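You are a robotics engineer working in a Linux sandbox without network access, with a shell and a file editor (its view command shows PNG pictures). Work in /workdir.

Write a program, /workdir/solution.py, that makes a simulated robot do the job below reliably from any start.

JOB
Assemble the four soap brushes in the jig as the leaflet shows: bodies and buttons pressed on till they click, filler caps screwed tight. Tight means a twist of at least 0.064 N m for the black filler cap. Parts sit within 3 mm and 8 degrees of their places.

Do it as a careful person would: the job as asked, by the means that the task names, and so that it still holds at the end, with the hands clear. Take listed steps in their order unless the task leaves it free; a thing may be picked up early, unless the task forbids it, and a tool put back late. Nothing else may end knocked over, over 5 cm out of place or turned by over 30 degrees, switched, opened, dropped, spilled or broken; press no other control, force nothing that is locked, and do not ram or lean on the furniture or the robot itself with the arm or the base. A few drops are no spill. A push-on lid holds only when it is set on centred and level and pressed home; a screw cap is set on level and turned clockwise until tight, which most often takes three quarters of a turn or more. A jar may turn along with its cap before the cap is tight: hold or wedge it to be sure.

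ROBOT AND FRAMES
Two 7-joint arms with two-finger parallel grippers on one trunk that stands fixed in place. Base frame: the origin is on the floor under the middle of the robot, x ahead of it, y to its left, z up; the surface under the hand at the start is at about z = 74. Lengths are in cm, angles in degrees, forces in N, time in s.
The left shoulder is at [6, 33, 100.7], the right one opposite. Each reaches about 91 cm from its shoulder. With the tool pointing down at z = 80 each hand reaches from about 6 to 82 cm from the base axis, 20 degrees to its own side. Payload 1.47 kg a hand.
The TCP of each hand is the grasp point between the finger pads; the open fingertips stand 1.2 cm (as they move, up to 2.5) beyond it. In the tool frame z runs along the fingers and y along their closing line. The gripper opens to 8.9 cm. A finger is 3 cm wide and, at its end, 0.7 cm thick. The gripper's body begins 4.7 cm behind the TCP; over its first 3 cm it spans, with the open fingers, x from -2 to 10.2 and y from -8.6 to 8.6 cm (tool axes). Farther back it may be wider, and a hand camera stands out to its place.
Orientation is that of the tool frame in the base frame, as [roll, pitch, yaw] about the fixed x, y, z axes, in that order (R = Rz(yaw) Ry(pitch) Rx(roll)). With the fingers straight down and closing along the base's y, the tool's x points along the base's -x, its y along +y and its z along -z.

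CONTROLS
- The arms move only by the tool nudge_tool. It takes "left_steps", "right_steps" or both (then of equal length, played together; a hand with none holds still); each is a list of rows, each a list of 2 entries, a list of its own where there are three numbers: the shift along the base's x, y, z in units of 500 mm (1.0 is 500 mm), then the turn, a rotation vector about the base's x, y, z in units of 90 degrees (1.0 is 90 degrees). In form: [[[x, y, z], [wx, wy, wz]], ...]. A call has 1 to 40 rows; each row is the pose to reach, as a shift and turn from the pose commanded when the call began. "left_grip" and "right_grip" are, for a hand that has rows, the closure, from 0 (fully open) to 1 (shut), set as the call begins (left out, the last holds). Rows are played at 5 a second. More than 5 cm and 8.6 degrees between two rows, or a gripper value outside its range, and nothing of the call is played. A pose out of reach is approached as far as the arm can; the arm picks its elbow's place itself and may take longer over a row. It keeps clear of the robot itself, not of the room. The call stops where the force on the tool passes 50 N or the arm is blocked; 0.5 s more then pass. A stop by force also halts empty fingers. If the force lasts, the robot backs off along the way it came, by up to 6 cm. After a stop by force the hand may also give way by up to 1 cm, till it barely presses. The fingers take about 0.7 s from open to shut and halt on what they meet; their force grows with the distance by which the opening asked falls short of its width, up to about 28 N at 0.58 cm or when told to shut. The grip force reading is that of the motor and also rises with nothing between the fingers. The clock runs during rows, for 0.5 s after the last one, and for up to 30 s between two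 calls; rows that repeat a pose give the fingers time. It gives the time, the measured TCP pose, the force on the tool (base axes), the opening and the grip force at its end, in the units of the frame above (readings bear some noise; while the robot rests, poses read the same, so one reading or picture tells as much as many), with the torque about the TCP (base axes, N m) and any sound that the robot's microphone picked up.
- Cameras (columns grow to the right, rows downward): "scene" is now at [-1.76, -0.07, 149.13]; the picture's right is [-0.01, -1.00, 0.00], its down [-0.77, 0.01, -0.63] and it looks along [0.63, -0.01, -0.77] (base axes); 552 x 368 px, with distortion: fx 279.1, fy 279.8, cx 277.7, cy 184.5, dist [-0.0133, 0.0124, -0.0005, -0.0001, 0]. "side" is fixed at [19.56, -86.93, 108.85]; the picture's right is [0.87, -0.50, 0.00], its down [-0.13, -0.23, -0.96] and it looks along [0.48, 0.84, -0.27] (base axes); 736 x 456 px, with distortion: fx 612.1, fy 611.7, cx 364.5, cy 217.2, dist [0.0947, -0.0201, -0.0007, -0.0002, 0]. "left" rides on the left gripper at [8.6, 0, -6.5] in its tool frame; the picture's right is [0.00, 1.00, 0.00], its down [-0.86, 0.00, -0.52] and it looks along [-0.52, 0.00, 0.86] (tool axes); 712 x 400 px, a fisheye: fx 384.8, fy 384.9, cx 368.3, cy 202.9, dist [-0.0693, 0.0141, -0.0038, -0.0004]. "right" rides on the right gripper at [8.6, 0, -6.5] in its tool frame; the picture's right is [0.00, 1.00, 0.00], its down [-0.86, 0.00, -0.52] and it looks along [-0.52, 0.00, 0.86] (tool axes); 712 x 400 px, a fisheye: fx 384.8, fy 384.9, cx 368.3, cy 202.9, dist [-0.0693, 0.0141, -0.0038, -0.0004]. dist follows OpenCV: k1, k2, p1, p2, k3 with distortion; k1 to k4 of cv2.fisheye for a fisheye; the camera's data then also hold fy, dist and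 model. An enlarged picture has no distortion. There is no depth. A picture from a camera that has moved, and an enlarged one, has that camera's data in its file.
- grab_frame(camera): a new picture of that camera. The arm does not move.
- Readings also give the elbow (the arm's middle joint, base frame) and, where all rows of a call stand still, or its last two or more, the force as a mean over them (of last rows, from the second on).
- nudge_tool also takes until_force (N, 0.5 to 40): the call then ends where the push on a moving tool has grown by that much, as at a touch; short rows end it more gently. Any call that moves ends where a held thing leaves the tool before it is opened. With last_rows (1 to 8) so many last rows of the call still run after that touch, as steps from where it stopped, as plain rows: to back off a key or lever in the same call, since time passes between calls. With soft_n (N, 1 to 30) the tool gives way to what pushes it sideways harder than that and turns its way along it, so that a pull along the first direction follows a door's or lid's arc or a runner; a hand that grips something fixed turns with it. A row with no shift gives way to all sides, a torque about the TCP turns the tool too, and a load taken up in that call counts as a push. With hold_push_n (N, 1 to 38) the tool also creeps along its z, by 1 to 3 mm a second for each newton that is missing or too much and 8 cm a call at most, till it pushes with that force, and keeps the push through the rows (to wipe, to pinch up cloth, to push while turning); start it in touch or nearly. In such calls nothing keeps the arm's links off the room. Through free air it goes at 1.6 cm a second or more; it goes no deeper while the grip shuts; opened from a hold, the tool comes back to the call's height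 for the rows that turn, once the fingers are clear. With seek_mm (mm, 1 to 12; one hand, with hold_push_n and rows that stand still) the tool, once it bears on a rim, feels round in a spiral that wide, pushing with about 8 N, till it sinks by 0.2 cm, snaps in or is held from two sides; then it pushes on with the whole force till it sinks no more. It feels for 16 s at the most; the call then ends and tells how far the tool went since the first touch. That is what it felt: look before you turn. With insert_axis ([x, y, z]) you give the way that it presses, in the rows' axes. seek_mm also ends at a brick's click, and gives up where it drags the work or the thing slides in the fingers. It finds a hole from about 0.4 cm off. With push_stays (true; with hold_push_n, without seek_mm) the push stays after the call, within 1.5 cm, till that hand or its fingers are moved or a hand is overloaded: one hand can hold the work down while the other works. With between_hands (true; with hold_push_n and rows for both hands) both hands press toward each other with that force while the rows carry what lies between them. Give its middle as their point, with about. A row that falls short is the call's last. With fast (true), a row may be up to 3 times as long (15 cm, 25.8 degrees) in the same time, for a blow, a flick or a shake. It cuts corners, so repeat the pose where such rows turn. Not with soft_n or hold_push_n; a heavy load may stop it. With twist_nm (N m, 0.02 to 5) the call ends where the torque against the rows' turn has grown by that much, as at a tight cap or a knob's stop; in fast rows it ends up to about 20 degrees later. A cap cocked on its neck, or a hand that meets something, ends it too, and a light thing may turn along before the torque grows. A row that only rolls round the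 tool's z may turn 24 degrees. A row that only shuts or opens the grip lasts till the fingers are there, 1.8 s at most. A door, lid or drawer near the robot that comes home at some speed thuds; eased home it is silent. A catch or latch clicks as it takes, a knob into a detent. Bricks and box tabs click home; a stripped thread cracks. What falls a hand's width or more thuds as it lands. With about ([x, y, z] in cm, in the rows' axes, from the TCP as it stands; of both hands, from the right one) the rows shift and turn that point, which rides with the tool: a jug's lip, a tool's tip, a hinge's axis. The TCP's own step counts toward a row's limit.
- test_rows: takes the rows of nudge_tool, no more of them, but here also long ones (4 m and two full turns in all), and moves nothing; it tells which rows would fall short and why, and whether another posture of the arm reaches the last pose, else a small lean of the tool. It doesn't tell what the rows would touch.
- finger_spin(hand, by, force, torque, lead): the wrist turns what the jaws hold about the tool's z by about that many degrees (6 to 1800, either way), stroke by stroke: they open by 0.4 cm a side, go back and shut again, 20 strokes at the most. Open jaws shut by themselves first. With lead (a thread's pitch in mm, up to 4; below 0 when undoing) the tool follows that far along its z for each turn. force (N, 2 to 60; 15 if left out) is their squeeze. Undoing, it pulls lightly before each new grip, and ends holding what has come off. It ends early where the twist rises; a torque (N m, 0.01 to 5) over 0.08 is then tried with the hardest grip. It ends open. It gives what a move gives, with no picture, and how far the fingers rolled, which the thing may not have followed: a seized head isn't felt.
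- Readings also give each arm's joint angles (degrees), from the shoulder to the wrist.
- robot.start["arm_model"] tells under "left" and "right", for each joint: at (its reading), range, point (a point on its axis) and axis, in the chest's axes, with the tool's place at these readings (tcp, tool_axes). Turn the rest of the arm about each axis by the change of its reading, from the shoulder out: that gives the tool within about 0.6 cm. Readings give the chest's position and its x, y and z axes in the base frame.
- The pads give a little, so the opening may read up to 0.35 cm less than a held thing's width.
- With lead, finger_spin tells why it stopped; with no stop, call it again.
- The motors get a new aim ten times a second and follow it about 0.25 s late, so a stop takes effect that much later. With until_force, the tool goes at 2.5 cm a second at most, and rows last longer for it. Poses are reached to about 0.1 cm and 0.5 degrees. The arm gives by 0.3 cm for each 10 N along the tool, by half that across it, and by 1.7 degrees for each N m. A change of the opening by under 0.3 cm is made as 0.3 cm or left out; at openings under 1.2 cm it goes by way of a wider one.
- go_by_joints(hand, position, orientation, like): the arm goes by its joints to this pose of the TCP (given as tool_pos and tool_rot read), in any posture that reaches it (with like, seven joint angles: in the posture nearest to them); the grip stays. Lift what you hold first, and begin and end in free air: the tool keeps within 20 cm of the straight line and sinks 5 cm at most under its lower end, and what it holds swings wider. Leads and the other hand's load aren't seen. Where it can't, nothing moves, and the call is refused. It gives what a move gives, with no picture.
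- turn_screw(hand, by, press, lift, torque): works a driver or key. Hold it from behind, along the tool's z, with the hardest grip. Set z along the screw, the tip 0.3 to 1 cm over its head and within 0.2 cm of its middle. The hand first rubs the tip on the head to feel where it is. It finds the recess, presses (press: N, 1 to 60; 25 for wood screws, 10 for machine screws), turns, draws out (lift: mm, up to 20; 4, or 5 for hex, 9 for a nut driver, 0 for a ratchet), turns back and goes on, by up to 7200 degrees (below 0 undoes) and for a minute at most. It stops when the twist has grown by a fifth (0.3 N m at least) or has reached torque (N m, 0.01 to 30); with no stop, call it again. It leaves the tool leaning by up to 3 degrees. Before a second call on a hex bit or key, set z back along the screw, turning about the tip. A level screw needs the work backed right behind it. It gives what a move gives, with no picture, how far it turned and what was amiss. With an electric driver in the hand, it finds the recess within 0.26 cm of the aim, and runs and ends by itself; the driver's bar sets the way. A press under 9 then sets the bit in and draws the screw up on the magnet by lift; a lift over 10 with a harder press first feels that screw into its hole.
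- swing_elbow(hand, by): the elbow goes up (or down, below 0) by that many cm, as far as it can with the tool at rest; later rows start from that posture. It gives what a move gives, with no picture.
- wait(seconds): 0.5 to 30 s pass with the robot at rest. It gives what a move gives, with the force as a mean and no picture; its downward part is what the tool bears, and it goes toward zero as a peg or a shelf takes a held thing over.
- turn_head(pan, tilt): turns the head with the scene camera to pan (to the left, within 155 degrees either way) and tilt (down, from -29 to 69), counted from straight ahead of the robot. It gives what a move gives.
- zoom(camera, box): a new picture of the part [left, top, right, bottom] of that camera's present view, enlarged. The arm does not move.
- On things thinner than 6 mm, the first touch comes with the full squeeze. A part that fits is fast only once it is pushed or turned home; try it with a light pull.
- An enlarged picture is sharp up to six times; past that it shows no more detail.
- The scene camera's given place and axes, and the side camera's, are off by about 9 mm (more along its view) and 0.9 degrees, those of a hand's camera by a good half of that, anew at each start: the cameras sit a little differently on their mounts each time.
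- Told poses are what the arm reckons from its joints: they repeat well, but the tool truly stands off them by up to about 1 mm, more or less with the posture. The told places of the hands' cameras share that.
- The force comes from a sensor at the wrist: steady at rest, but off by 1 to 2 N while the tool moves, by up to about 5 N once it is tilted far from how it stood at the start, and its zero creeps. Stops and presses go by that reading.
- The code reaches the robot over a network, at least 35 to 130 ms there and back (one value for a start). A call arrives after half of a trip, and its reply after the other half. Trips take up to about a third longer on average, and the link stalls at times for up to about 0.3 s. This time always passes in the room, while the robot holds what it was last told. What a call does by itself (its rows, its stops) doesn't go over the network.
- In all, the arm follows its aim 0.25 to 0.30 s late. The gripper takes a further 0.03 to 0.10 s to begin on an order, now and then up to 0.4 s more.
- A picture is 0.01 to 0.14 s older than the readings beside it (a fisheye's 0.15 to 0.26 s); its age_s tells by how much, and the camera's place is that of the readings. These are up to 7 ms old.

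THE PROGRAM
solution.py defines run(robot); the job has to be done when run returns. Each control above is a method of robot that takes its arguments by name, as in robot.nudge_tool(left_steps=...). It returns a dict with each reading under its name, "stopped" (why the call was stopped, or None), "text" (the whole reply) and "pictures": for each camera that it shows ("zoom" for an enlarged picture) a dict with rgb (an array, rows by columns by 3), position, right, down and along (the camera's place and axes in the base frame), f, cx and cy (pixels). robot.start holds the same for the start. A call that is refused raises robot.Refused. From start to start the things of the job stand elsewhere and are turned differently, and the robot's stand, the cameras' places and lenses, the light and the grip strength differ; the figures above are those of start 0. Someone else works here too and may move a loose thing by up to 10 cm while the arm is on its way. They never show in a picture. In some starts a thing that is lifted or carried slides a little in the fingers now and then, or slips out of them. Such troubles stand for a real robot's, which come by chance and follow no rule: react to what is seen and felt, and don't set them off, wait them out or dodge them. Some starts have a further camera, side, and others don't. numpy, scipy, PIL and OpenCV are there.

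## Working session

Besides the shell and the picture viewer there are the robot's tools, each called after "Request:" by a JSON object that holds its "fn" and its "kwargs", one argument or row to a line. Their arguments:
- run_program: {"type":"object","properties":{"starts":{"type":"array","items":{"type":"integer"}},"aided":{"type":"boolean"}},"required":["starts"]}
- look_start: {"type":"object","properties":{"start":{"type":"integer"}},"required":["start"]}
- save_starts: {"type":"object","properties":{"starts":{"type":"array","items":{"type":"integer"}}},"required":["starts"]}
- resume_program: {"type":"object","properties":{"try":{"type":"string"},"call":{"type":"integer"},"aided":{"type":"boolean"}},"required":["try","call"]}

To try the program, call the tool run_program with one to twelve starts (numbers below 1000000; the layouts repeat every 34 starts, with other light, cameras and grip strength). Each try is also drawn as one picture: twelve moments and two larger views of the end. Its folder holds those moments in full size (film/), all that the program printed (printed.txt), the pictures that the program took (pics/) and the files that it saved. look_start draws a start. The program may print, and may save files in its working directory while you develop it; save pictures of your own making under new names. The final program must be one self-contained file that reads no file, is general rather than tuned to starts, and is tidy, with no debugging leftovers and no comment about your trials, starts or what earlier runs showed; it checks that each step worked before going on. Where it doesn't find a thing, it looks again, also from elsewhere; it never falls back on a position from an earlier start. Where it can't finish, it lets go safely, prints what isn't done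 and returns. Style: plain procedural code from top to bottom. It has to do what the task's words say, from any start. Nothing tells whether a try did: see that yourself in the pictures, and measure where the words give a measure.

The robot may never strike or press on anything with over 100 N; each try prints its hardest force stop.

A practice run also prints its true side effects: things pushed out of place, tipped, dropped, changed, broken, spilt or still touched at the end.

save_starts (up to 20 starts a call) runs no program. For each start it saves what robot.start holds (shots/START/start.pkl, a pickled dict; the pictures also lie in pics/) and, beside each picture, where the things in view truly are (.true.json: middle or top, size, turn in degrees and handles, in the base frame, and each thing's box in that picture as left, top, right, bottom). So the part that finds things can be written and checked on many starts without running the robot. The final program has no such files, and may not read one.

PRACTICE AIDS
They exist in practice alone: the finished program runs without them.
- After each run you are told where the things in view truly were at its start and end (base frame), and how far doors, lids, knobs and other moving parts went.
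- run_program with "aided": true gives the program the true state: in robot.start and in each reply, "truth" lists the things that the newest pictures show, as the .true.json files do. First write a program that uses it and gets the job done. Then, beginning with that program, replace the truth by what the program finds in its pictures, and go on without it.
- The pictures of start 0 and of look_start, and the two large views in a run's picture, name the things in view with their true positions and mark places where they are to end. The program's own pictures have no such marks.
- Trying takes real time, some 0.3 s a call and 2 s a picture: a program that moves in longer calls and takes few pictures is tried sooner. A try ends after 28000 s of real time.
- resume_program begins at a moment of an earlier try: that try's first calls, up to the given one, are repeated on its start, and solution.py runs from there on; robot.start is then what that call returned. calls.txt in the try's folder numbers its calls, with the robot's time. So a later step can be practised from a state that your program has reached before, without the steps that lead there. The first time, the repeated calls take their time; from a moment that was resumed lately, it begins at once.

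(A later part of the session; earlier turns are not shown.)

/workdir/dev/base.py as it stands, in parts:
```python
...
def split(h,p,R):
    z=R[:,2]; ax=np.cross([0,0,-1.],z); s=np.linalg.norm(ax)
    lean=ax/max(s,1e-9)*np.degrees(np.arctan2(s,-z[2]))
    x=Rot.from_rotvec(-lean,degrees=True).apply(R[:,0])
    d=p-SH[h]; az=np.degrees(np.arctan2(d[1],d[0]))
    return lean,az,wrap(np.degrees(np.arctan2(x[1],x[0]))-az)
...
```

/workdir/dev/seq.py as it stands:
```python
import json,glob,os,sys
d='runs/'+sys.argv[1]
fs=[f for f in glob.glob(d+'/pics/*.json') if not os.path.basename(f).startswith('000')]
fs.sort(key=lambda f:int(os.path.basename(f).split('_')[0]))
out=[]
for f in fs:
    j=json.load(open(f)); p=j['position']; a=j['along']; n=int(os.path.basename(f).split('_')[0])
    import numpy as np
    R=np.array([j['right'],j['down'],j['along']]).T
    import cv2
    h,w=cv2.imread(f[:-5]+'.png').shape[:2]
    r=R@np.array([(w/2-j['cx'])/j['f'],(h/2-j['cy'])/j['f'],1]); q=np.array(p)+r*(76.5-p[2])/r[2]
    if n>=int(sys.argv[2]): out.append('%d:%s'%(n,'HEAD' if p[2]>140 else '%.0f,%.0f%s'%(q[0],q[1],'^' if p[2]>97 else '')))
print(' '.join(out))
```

View /workdir/dev/end_035.png

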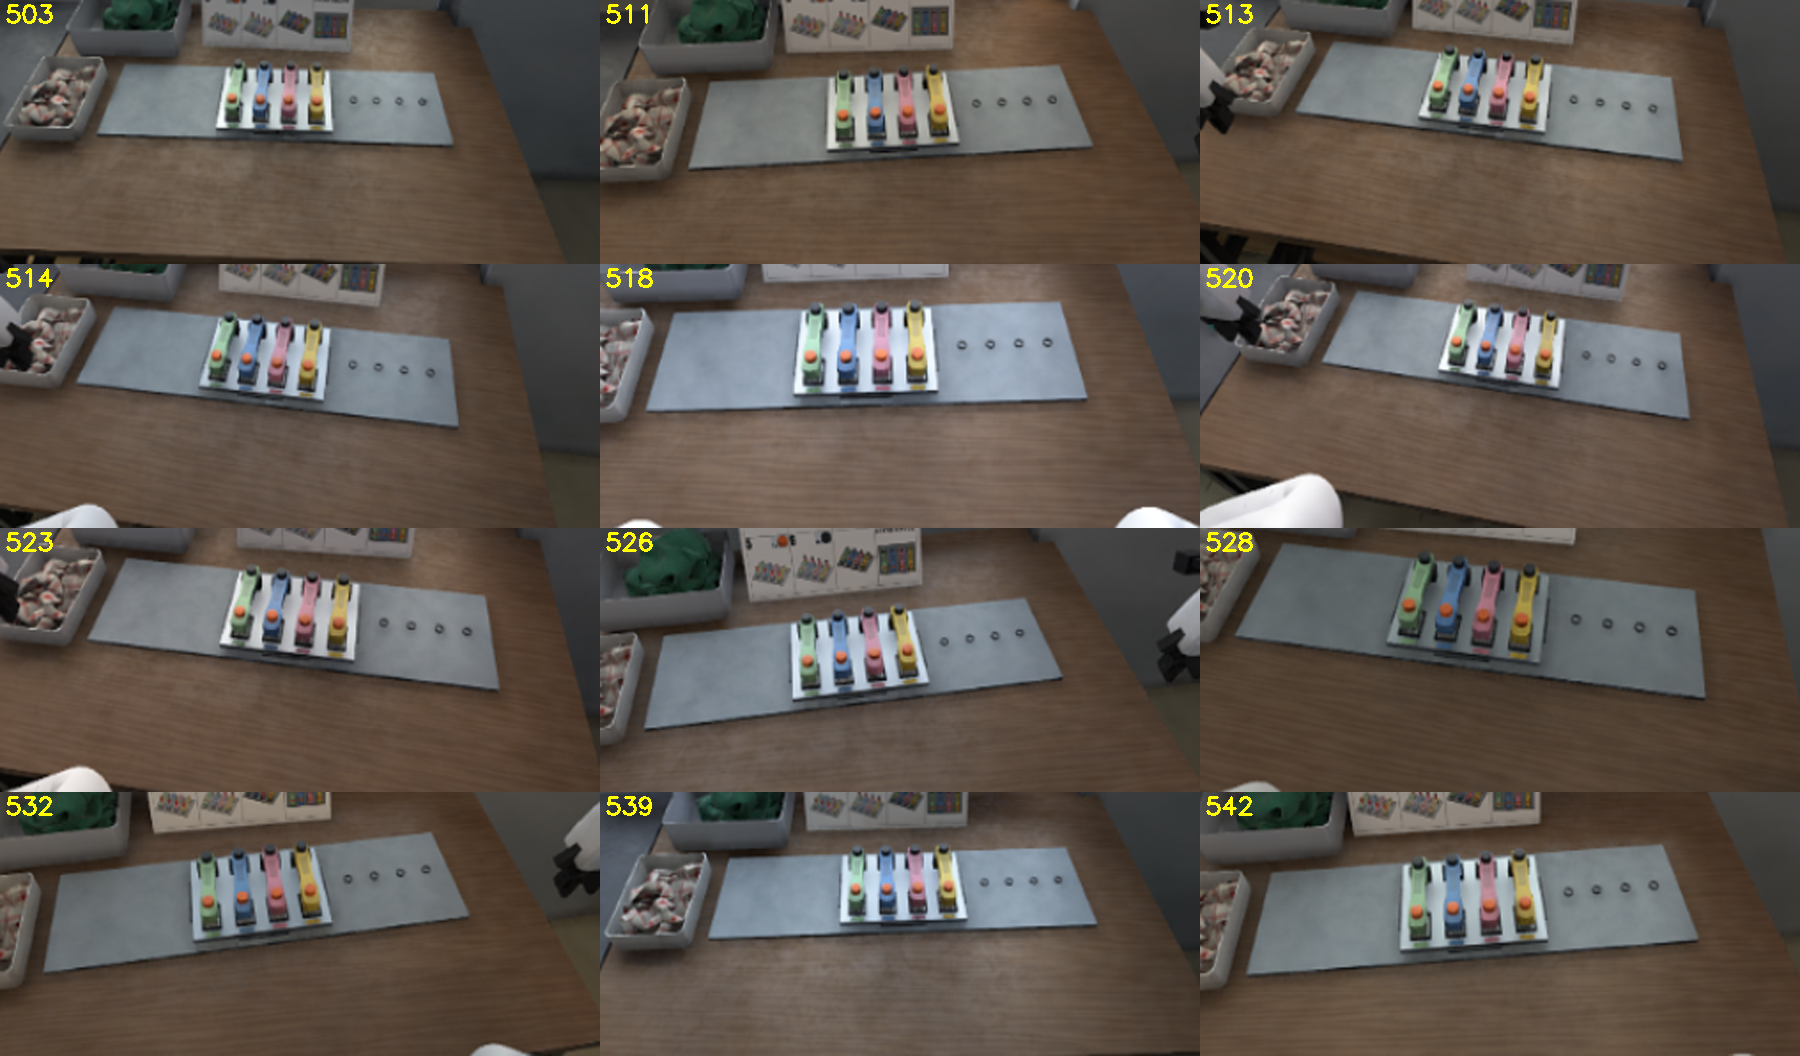

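```bash
cd /workdir && cat dev/endmont.py; ls runs/035_start513/film; for s in 511 514 520 526 532 542; do echo "== $s"; python dev/seq.py 035_start$s 150; done
```

```text
import glob,os,sys,json,cv2,numpy as np
run=sys.argv[1]
tiles=[];tiles2=[]
for d in sorted(glob.glob('runs/%s_start*'%run)):
    f=sorted(glob.glob(d+'/film/*.png'))[-1]
    im=cv2.imread(f);h,w=im.shape[:2]
    c=im[int(.33*h):int(.68*h),int(.25*w):int(.78*w)]
    c=cv2.resize(c,(600,264),interpolation=cv2.INTER_CUBIC)
    cv2.putText(c,d.split('start')[1],(5,22),0,.8,(0,255,255),2);tiles.append(c)
    fs=[g for g in glob.glob(d+'/pics/*.png')]
    fs.sort(key=lambda g:int(os.path.basename(g).split('_')[0]))
    print(d,[os.path.basename(g) for g in fs[-5:]], im.shape)
rows=[np.hstack(tiles[i:i+3]) for i in range(0,len(tiles),3)]
cv2.imwrite('dev/end_%s.png'%run,np.vstack(rows))
00_0s.png
01_48s.png
02_89s.png
03_182s.png
04_302s.png
05_431s.png
06_656s.png
07_856s.png
08_1059s.png
09_1306s.png
10_1526s.png
11_1854s.png
== 511
151:52,-22 153:50,-21 155:80,-24 174:49,3 176:49,2 179:48,3 181:47,3 183:49,2 190:53,-2 207:61,-2 209:79,-31 215:56,-15 230:61,-15 232:74,-36 239:53,5 253:61,5 256:77,-46 262:55,-8 277:61,-8 280:HEAD 281:HEAD 284:65,14 291:60,2 312:64,-2 331:65,20 338:61,-12 361:65,-15 387:65,26 393:60,8 415:64,5 431:65,32 438:60,-5 458:64,-8 478:HEAD 479:HEAD 482:70,-49 488:59,3 506:58,3 523:70,-27 530:59,-3 549:58,-3 569:58,-22 575:59,-10 592:59,-10 610:65,-21 616:59,-16 633:58,-16 653:HEAD 654:HEAD 657:58,-31 663:55,2 680:58,3 682:64,-31 689:55,-5 708:58,-3 710:53,-31 716:55,-11 737:59,-10 739:47,-44 745:55,-16 763:58,-16 766:HEAD 767:HEAD 771:52,-24 777:69,4 858:71,5 863:55,-37 869:70,-5 952:71,-4 954:45,-29 960:69,-12 1043:71,-10 1045:58,-50 1052:71,-21 1135:72,-18
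== 514
151:65,-31 153:64,-30 159:77,9 166:56,24 181:56,19 186:69,-11 193:48,5 208:55,5 210:68,-16 216:50,25 232:56,25 234:68,-24 241:48,12 256:55,11 259:HEAD 260:HEAD 263:60,33 270:54,21 290:59,18 307:60,40 314:54,8 334:59,5 337:60,46 343:54,28 362:59,24 364:60,52 370:54,14 392:59,11 410:HEAD 411:HEAD 415:48,-1 421:53,26 436:53,25 454:63,-5 460:53,19 478:53,19 495:60,-4 502:54,13 522:53,13 544:65,-31 550:54,3 567:53,3 588:HEAD 589:HEAD 592:59,-12 598:50,26 616:53,25 621:56,-23 627:52,14 650:54,16 669:49,-8 676:50,15 696:53,13 716:50,-15 722:58,-6 739:57,-2 742:HEAD 743:HEAD 746:54,-5 753:63,22 835:64,23 837:58,-17 843:63,16 925:65,17 927:44,-13 933:63,9 1018:65,10 1020:42,-26 1026:63,4 1109:64,4
== 520
151:69,-33 153:68,-31 155:68,-33 161:74,53 163:72,52 165:73,52 171:51,-14 173:49,-13 176:78,3 182:51,13 197:56,13 199:68,-20 206:48,0 224:56,0 226:76,-25 232:55,14 248:56,19 250:72,-32 257:48,7 271:56,7 275:HEAD 276:HEAD 279:60,28 285:54,16 305:59,12 307:60,34 314:54,2 335:59,-1 353:60,40 360:54,22 378:59,19 393:60,46 399:54,9 420:59,6 437:HEAD 438:HEAD 442:60,-15 448:54,20 465:54,19 485:60,-33 491:55,11 511:54,11 529:43,-5 536:55,4 556:54,5 575:64,-24 581:54,-2 598:53,-1 617:HEAD 618:HEAD 621:50,-8 627:51,22 646:54,20 665:56,-19 671:51,9 691:54,11 693:45,-31 699:51,2 716:54,5 718:39,-20 725:51,-3 743:54,-1 759:HEAD 760:HEAD 764:56,-12 770:63,17 851:65,18 853:51,-16 859:63,11 939:65,11 941:45,-16 947:63,5 1028:65,5 1033:67,-32 1039:64,-4 1123:66,-2
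== 526
150:80,-47 153:59,-48 155:58,-49 157:64,-53 159:63,-53 162:82,-7 168:61,-7 184:61,-3 186:73,-31 193:52,-15 209:60,-15 211:71,-47 218:52,4 235:60,4 238:79,-47 244:55,-9 259:60,-9 262:HEAD 263:HEAD 266:65,15 273:59,2 293:64,-1 295:65,20 306:HEAD 307:HEAD 311:69,19^ 313:67,21^ 315:65,20 321:61,-11 344:65,-14 368:65,27 375:59,9 395:64,6 410:59,33 420:HEAD 421:HEAD 425:63,33^ 427:61,35^ 429:59,33 435:60,-4 448:60,-5 469:64,-8 489:HEAD 490:HEAD 493:68,-27 499:59,2 519:58,2 538:67,-38 545:59,-4 560:58,-4 579:57,-47 585:59,-11 600:58,-11 618:48,-39 624:58,-17 639:57,-16 656:HEAD 657:HEAD 661:65,-53 667:55,1 687:58,3 689:57,-37 696:55,-6 717:58,-4 719:58,-27 725:55,-12 746:58,-11 748:59,-23 754:54,-17 772:58,-16 775:HEAD 776:HEAD 779:50,-29 786:70,1 874:72,3 876:45,-44 882:70,-7 963:71,-5 965:44,-26 971:69,-13 1055:71,-11 1057:54,-23 1063:69,-19 1143:71,-18
== 532
152:63,-50 154:62,-49 156:51,-52 158:51,-51 161:77,-8 167:50,-2 185:56,-2 188:69,-30 194:48,5 209:56,5 211:73,-40 218:48,-8 236:56,-8 238:67,-50 244:48,-15 259:56,-15 262:HEAD 263:HEAD 267:60,14 273:54,2 294:59,-2 310:60,20 316:54,-11 336:59,-15 338:60,26 344:54,9 365:59,5 382:60,32 388:54,-5 408:58,-8 411:HEAD 412:HEAD 415:55,-40 422:54,3 441:53,3 459:51,-52 465:54,-3 482:53,-3 500:64,-22 507:54,-10 523:53,-10 540:41,-21 547:54,-16 566:53,-16 584:HEAD 585:HEAD 588:59,-27 594:50,2 614:53,3 617:59,-36 623:50,-5 644:53,-3 661:62,-52 667:50,-11 687:53,-10 689:42,-34 695:50,-16 714:53,-16 729:HEAD 730:HEAD 733:55,-22 740:64,0 821:66,2 823:43,-45 829:64,-7 910:66,-5 912:35,-22 918:63,-13 1001:65,-11 1003:49,-36 1009:63,-19 1017:63,-19 1101:65,-18
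== 542
151:41,-16 153:40,-16 156:64,-20 162:43,4 177:51,3 179:65,-26 186:43,-9 202:51,-10 204:64,-31 210:43,10 225:51,10 227:67,-40 234:43,-3 250:51,-3 253:HEAD 254:HEAD 257:55,19 264:49,7 285:54,3 300:55,25 307:49,-7 328:54,-10 330:55,31 336:49,13 357:54,10 375:55,37 381:49,-0 405:54,-3 424:HEAD 425:HEAD 429:61,-37 435:49,7 453:48,7 471:45,-13 477:49,1 497:49,1 512:56,-16 519:49,-5 539:48,-5 557:48,-34 563:48,-12 580:48,-12 599:HEAD 600:HEAD 603:54,-19 609:46,6 630:48,8 644:49,-30 650:46,-1 667:48,1 669:41,-38 675:45,-6 693:48,-5 695:37,-17 702:45,-13 718:48,-11 721:HEAD 722:HEAD 725:54,-26 731:59,5 816:61,7 818:57,-47 824:59,-2 905:61,0 907:43,-17 913:59,-9 994:60,-7 996:34,-25 1002:60,-17 1087:61,-15
```

```bash
cd /workdir && cat > dev/capmont35.py <<'EOF'
import glob,os,sys,json,cv2,numpy as np
rows=[]
for d in sorted(glob.glob('runs/035_start*')):
    fs=[g for g in glob.glob(d+'/pics/*.png') if not os.path.basename(g).startswith('000')]
    fs.sort(key=lambda g:int(os.path.basename(g).split('_')[0]))
    im=cv2.imread(fs[-1]); im=cv2.resize(im,(450,int(450*im.shape[0]/im.shape[1])))
    t=np.zeros((330,450,3),np.uint8); t[:min(330,im.shape[0])]=im[:330]
    cv2.putText(t,d.split('start')[1]+' '+os.path.basename(fs[-1]),(5,22),0,.7,(0,255,255),2); rows.append(t)
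cv2.imwrite('dev/lastcaps_035.png',np.vstack([np.hstack(rows[i:i+4]) for i in range(0,12,4)]))
def sheet(name,items):
    ts=[]
    for s,n in items:
        f=glob.glob('runs/035_start%d/pics/%d_*.png'%(s,n))[0]
        im=cv2.imread(f); k=min(450/im.shape[1],300/im.shape[0]); im=cv2.resize(im,None,fx=k,fy=k)
        t=np.zeros((300,450,3),np.uint8); t[:im.shape[0],:im.shape[1]]=im[:300,:450]
        cv2.putText(t,'%d #%d'%(s,n),(5,22),0,.7,(0,255,255),2); ts.append(t)
    while len(ts)%4: ts.append(np.zeros((300,450,3),np.uint8))
    cv2.imwrite(name,np.vstack([np.hstack(ts[i:i+4]) for i in range(0,len(ts),4)]))
sheet('dev/trouble_035.png',[(518,155),(518,167),(518,171),(518,179),(523,579),(523,590),(523,594),(523,600),(526,295),(526,311),(526,315),(526,410),(526,425),(526,429),(528,183),(528,191)])
EOF
python dev/capmont35.py; grep -n "def " solution.py | sed -n 1,200p | awk -F'def ' '{printf "%s ", $2}' | cut -c1-6000
```

```text
turn(axis, angle): pose_of(position=(0, 0, 0), rotation=np.eye(3)): shifted(pose, shift): inverse(pose): carried(pose, points): unit(vectors): wrap(angle): heading(vectors): angle_between(first, second): rotation_vector(rotation): tool_rotation(yaw, tilt=0.0): fingertip(width): command(name, **arguments): reading(hand, name): tool_pose(hand): rows_for(poses, base): play(hand, poses, width=None, loaded=False, **options): lean_and_yaw(pose): between(hand, start, end, step=4.0, wrist=0.0): move(hand, *waypoints, width=None, settle=0, step=4.0): swing_to(hand, pose): wound_up(hand, limits): set_width(hand, width): view_of(camera, picture): project(view, points): in_picture(view, pixels, margin=2): sample(image, pixels, border=cv2.BORDER_REPLICATE): take(camera, points=None): around(point, radius): floor_grid(frame, xs, ys, height, cell): from_above(view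, grid): blur(image, sigma): ramp(values, low, high): hue_and_saturation(image): colour_mask(image, colour): label_points(jig): tint_of(image): label_tints(): search_jig(view): find_labels(view, jig, slack): mount_pose(error): fit_mount(views, labels, jig, jig_is_known): jig_pose(values): misfit(values): balance_white(camera, views, jig): box_corners(xs, ys, zs): disc_corners(radius, zs, x=0.0, y=0.0): map_cells(points): height_map(blocks): height_at(heights, points): middle_of(part): blocks_of(part): leaflet_blocks(): obstacles(*ignored): finger_points(narrow, wide): hand_points(wide): clearance(poses, points, heights): stretch(hand, poses): strain(hand, poses): pass_over(hand, goal, width=None, load=None, settle=0): park(load=None): travel(hand, goal, width=None, load=None, settle=1): eye_pose(point, yaw, tilt, distance, above): viewpoint(hand, point, distance, earlier=()): looking_hand(point, distance): look(hand, point, radius, distance, earlier=()): circle(radius, x=0.0): mirrored(half): rim(outline, inset, z, slopes, crease=1.0, silhouette=1.0): flank(outline, low, high): drum(outline, low, high, bevels, crease): slab(outline, xs, zs): model_of(kind, colour, xs=(-9, 99), above=-1.0): magnification(view, points): hull_of(pixels): bristles_before(view, model, pose): coloured_area(view, model, pose, corner, scale, shape): visible_edges(view, model, pose): features(view, point, colour): edge_field(view, point, colour, cell): search_poses(views, model, rotations, middles, count, handicap=0.0): edge_gaps(view, model, pose, reach): refine_pose(views, model, pose, expected=None, spread=(3, 3, 3, 60, 60, 60), axes=np.eye(3)): lattice(centre, spans, step, axes=np.eye(3)): fit_near(view, model, expected, spans, spread, axes=np.eye(3), pitches=(0,)): leanings(tilts, step): likely_rotations(kind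): toppled_rotations(kind, rough): likeness(views, model, pose): colour_areas(view, model, pose, place): taken(part, middles): judge_fit(views, part, model, pose): fit_loose(views, part, slack): find_jig(): calibrate_hand(hand, jig): settle_jig(view, jig): calibrate_head(rough): find_leaflet_end(): read_labels(): prepare(robot): new_part(kind, colour, place, yaw=0.0, score=1.0): alike(part, others): near_any(part, others): covered(view, frame, corner, cell, shape, blocks): peaks(score, least, apart): blobs(mask, size): spot_parts(view, xs, ys): hidden(blocks, margin): sighting(kind, colour, score, row, column, yaw=0.0): settled(part, pose): locate(part, slack=1.7): examine(sightings): survey(): loose(kind, colour): search(kind, colour): seat_of(hand, kind, station): meets_fingers(kind, hold, width): holds_of(kind): pose_costs(hand, poses, widths, maps, own_map, gap=FINGER_GAP): pick_options(hand, part, holds, widths): seat_options(hand, part, seat, holds, widths): lean_cost(kind, poses): resting_options(kind, holds, widths): resting_place(hand, part, hold, width, seat_costs): can_hand_over(kind, holds, points): plan_for(parts, station): level_axes(pose): lifted(pose, height): picture_of(hand, *things): tare(hand): load_on(hand): holding(plan): find_again(part, slack=None): lose(plan): grip(plan): carry(plan, goal): descend(hand, goal, force=8): push(hand, force, lowest): unload(hand): let_go(hand, opening): withdraw(hand, opening): hand_over(plan): set_down(plan): strokes_for(part): drag(hand, stroke): rake(part): support_of(kind, station): sight_seat(plan, station): set_on(plan, station): on_seat(part, station): on_thread(part, station): check_seat(hand, part, station): press_home(part, station): turned_about(pose, centre, angle): twist_on(plan): swing_round(plan, angle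, shift, **options): turn_cap(plan, station, angle, **options): sunk(station): regrip(plan, angle, centre): unscrew(plan, station, swing): is_tight(plan, station): screw_on(plan, station): bring(plan, station): fit_part(kind, station): way_to_jig(kind, station): run(robot): 
```

View /workdir/dev/lastcaps_035.png

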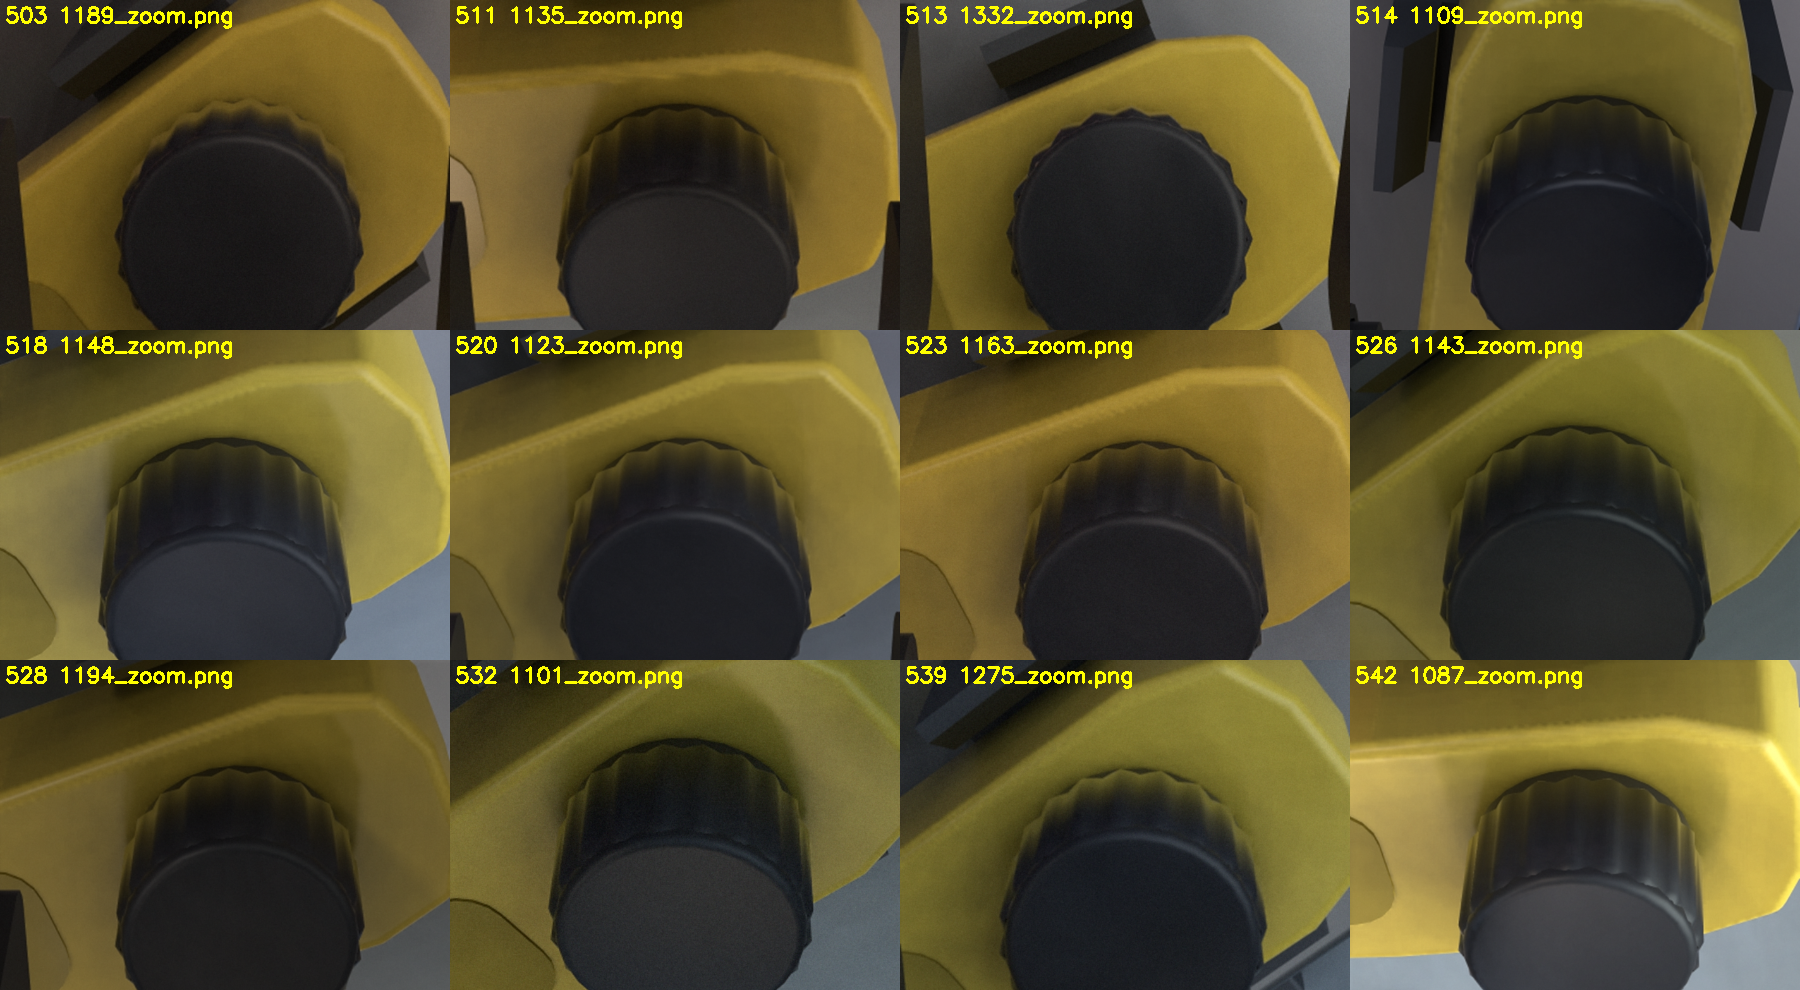

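View /workdir/dev/trouble_035.png

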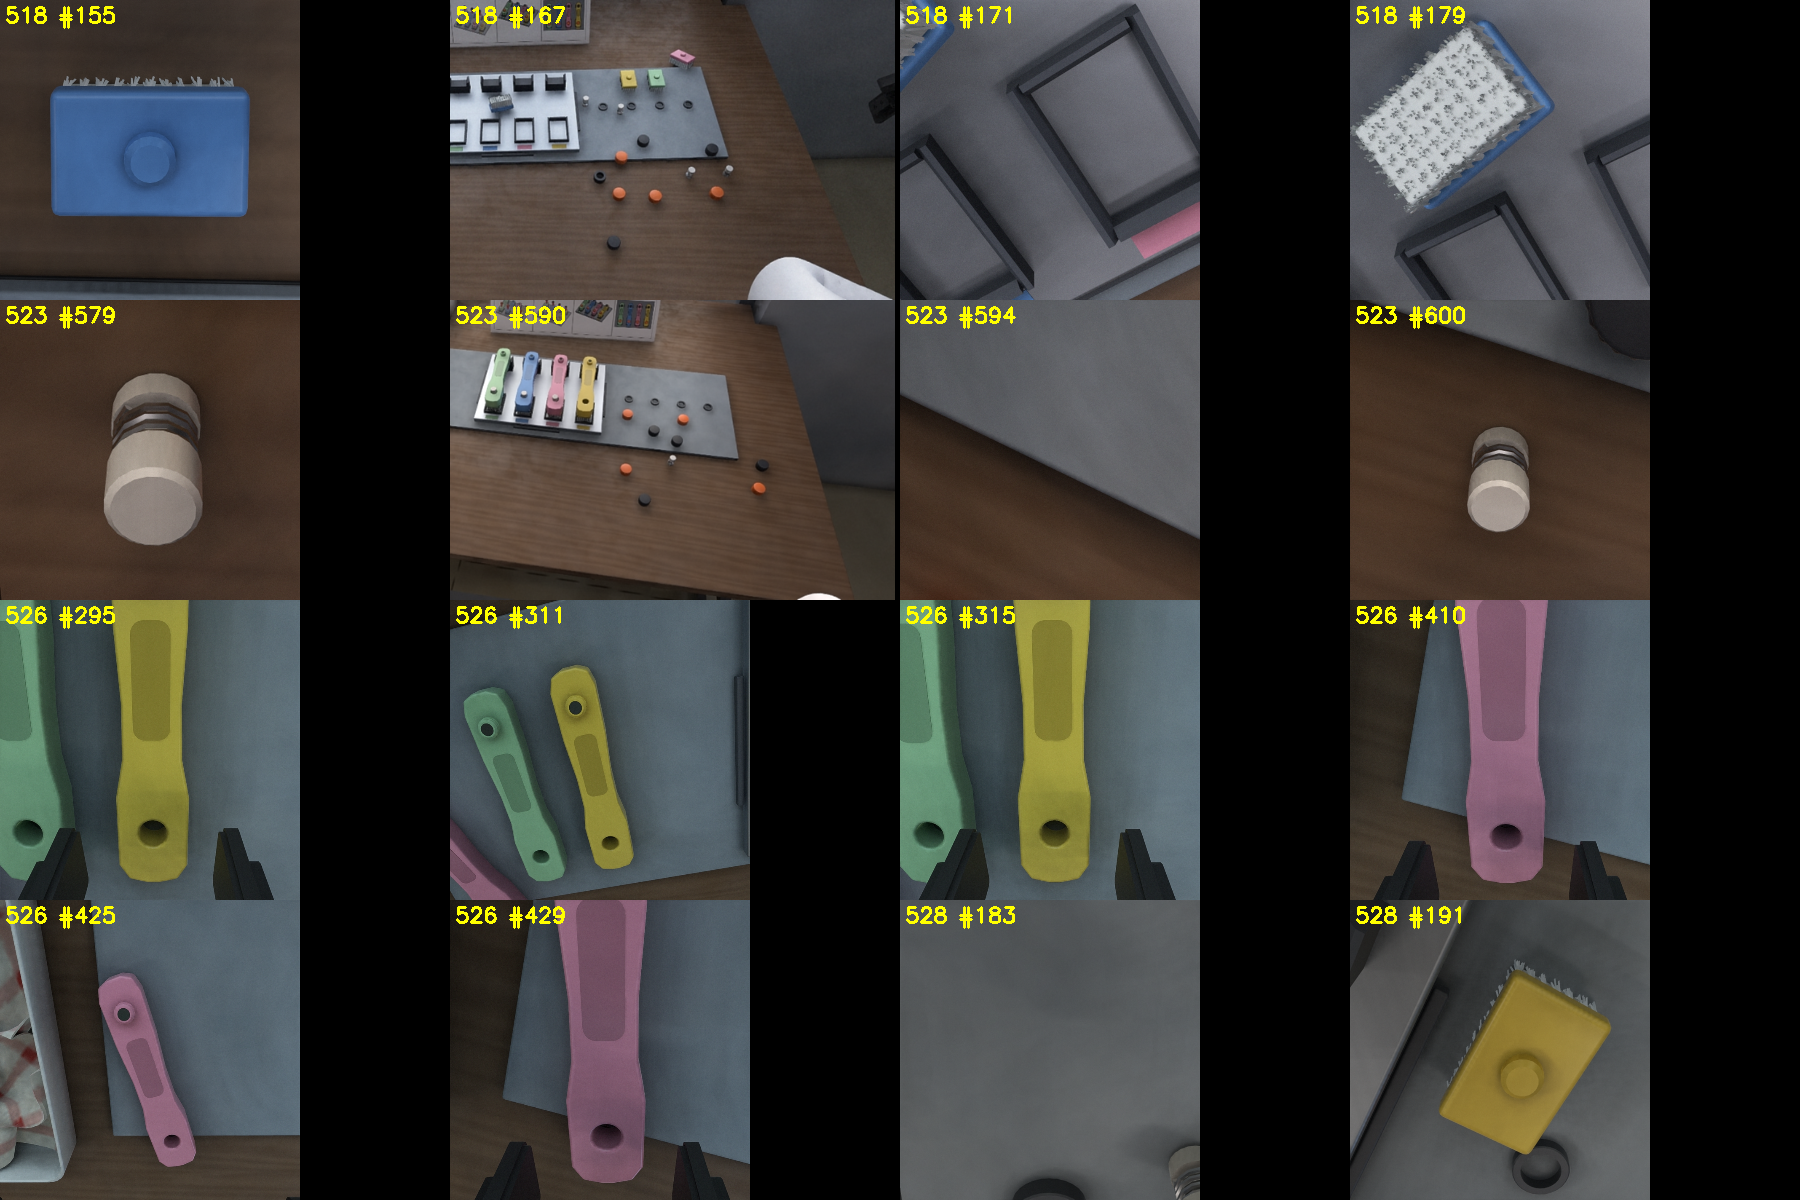

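```bash
cd /workdir && python - <<'EOF'
import glob,cv2,numpy as np
ts=[]
for s,n in [(503,1003),(539,992),(513,1332)]:
    f=glob.glob('runs/035_start%d/pics/%d_*.png'%(s,n))[0]
    im=cv2.imread(f); k=min(560/im.shape[1],420/im.shape[0]); im=cv2.resize(im,None,fx=k,fy=k)
    t=np.zeros((420,560,3),np.uint8); t[:im.shape[0],:im.shape[1]]=im[:420,:560]
    cv2.putText(t,'%d #%d'%(s,n),(5,22),0,.7,(0,255,255),2); ts.append(t)
cv2.imwrite('dev/longcaps_035.png',np.hstack(ts))
EOF
sed -n '/^def is_tight/,/^def bring/p' solution.py; sed -n '/^def on_thread/,/^def press_home/p' solution.py; sed -n '/^def fit_part/,$p' solution.py
```

```text
def is_tight(plan, station):
    """Whether the freshly gripped cap resists a few small turns, each measured at rest."""
    twists = []
    for _ in range(3):
        turn_cap(plan, station, 2.5)
        command("wait", seconds=0.5)
        twists.append(twist_on(plan))
    return holding(plan) and np.median(twists) >= TIGHT


def screw_on(plan, station):
    """Screws the held cap on, stroke by stroke. Returns whether it is tight; if it isn't, it is undone.

    A cap that turns stiffly at the end of its thread is tested in a fresh grip; one that does so early on is
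    not forced. The twist that it takes to run the cap down its thread doesn't count as stiffness.
    """
    top = carried(tool_pose(plan["hand"]), plan["part"]["grasp"][:3, 3]) + sunk(station) * UP
    swing, careful, twists = 0.0, 0, []
    for _ in range(160):
        turned, twists = state["turned"][station], twists + [twist_on(plan)]
        running = np.clip(np.median(twists[:20]), 0, 0.1) if turned < THREAD + 30 else 0
        stiff = twists[-1] >= STIFF + running
        if not holding(plan) or turned > 1.6 * THREAD or (stiff and turned < 0.85 * THREAD):
            break
        if stiff and turned > THREAD:
            regrip(plan, -swing, top - sunk(station) * UP)
            if is_tight(plan, station):
                return True
            swing = state["turned"][station] - turned
        elif swing > STROKE - 4:
            regrip(plan, -swing, top - sunk(station) * UP)
            swing = 0.0
        elif stiff or careful or abs(turned - THREAD) < 27:
            swing, careful = swing + turn_cap(plan, station, 2.5), max(careful - 1, 0)
        else:
            swing += turn_cap(plan, station, min(STROKE / 2, STROKE - swing), twist_nm=0.06)
            careful = 9 if state["reply"]["stopped"] else 0
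    unscrew(plan, station, swing)
    return False


# ---------------------------------------------------------------- the job

def bring(plan, station):
def on_thread(part, station):
    """Whether a part is a cap that has gone down its neck, so that lifting it would lift the brush."""
    low = part["pose"][2, 3] < seat_of(None, "cap", station)[2, 3] + 0.3
    return part["kind"] == "cap" and on_seat(part, station) and (low or state["turned"][station] > 0)


def check_seat(hand, part, station):
    """Measures a part that has just been let go on its seat, and goes after it if it is not there."""
    kind, expected = part["kind"], part["pose"]
    model = model_of(kind, part["colour"], above=1.7 if kind == "plunger" else -1)
    for first in (True, False):
        radius, distance = LOOKS[kind]
        view = picture_of(hand, (model, expected)) if first else look(hand, middle_of(part), radius + 1, distance)
        if view:
            part["pose"], share = fit_near(view, model, expected, (0.3, 0.3, 0.7), (0.1, 0.2, 0.5, 3, 3, 3),
                                           level_axes(tool_pose(hand)))
            if share > 0.5 and on_seat(part, station):
                return
    find_again(part, 3)


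def press_home(part, station):
def fit_part(kind, station):
    """Brings one part to its place in a station and makes it fast. Returns whether that worked."""
    colour, dead_ends = ROUND.get(kind, state["colours"][station]), 0
    for _ in range(16):
        state["clicked"] = False
        if not loose(kind, colour):
            search(kind, colour)
        parts = loose(kind, colour)
        seated = [part for part in parts if on_seat(part, station)]
        pressing = seated and kind != "cap" and (seated[0]["presses"] < 2 or kind == "plunger")
        plan = plan_for(parts, station) if parts and not pressing else None
        if pressing:
            part, fast = seated[0], kind == "pad" or press_home(seated[0], station)
        elif plan:
            part, fast = plan["part"], bring(plan, station)
        else:
            dead_ends, fast = dead_ends + 1, False
            if dead_ends > 5:
                break
            parts.sort(key=lambda part: np.linalg.norm(middle_of(part) - seat_of(None, kind, station)[:3, 3]))
            if not any(rake(part) for part in parts):
                dead_ends += 2
                for part in parts:
                    part.update(measured=False, score=2.0)
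        if fast:
            part.update(placed=True, measured=True, pose=seat_of(None, kind, station))
            state["parts"] = [other for other in state["parts"] if other is not part] + [part]
            return True
    return False


def way_to_jig(kind, station):
    """How far the nearest part for a station lies from the jig. Near parts go first, being in the way of far ones."""
    parts = loose(kind, ROUND.get(kind, state["colours"][station]))
    return min((np.linalg.norm(middle_of(part) - state["bench"][:3, 3]) for part in parts), default=np.inf)


def run(robot):
    if not prepare(robot):
        print("Nothing is done: the jig and its labels were not found.")
        return
    stations = list(range(4))
    for kind in KINDS:
        survey()
        waiting = sorted(stations, key=lambda station: way_to_jig(kind, station))
        for _ in range(2):
            waiting = [station for station in waiting if not fit_part(kind, station)]
        for station in waiting:
            print(f"Not done: the {state['colours'][station]} brush, from its {kind} on.")
            stations.remove(station)
    park()
```

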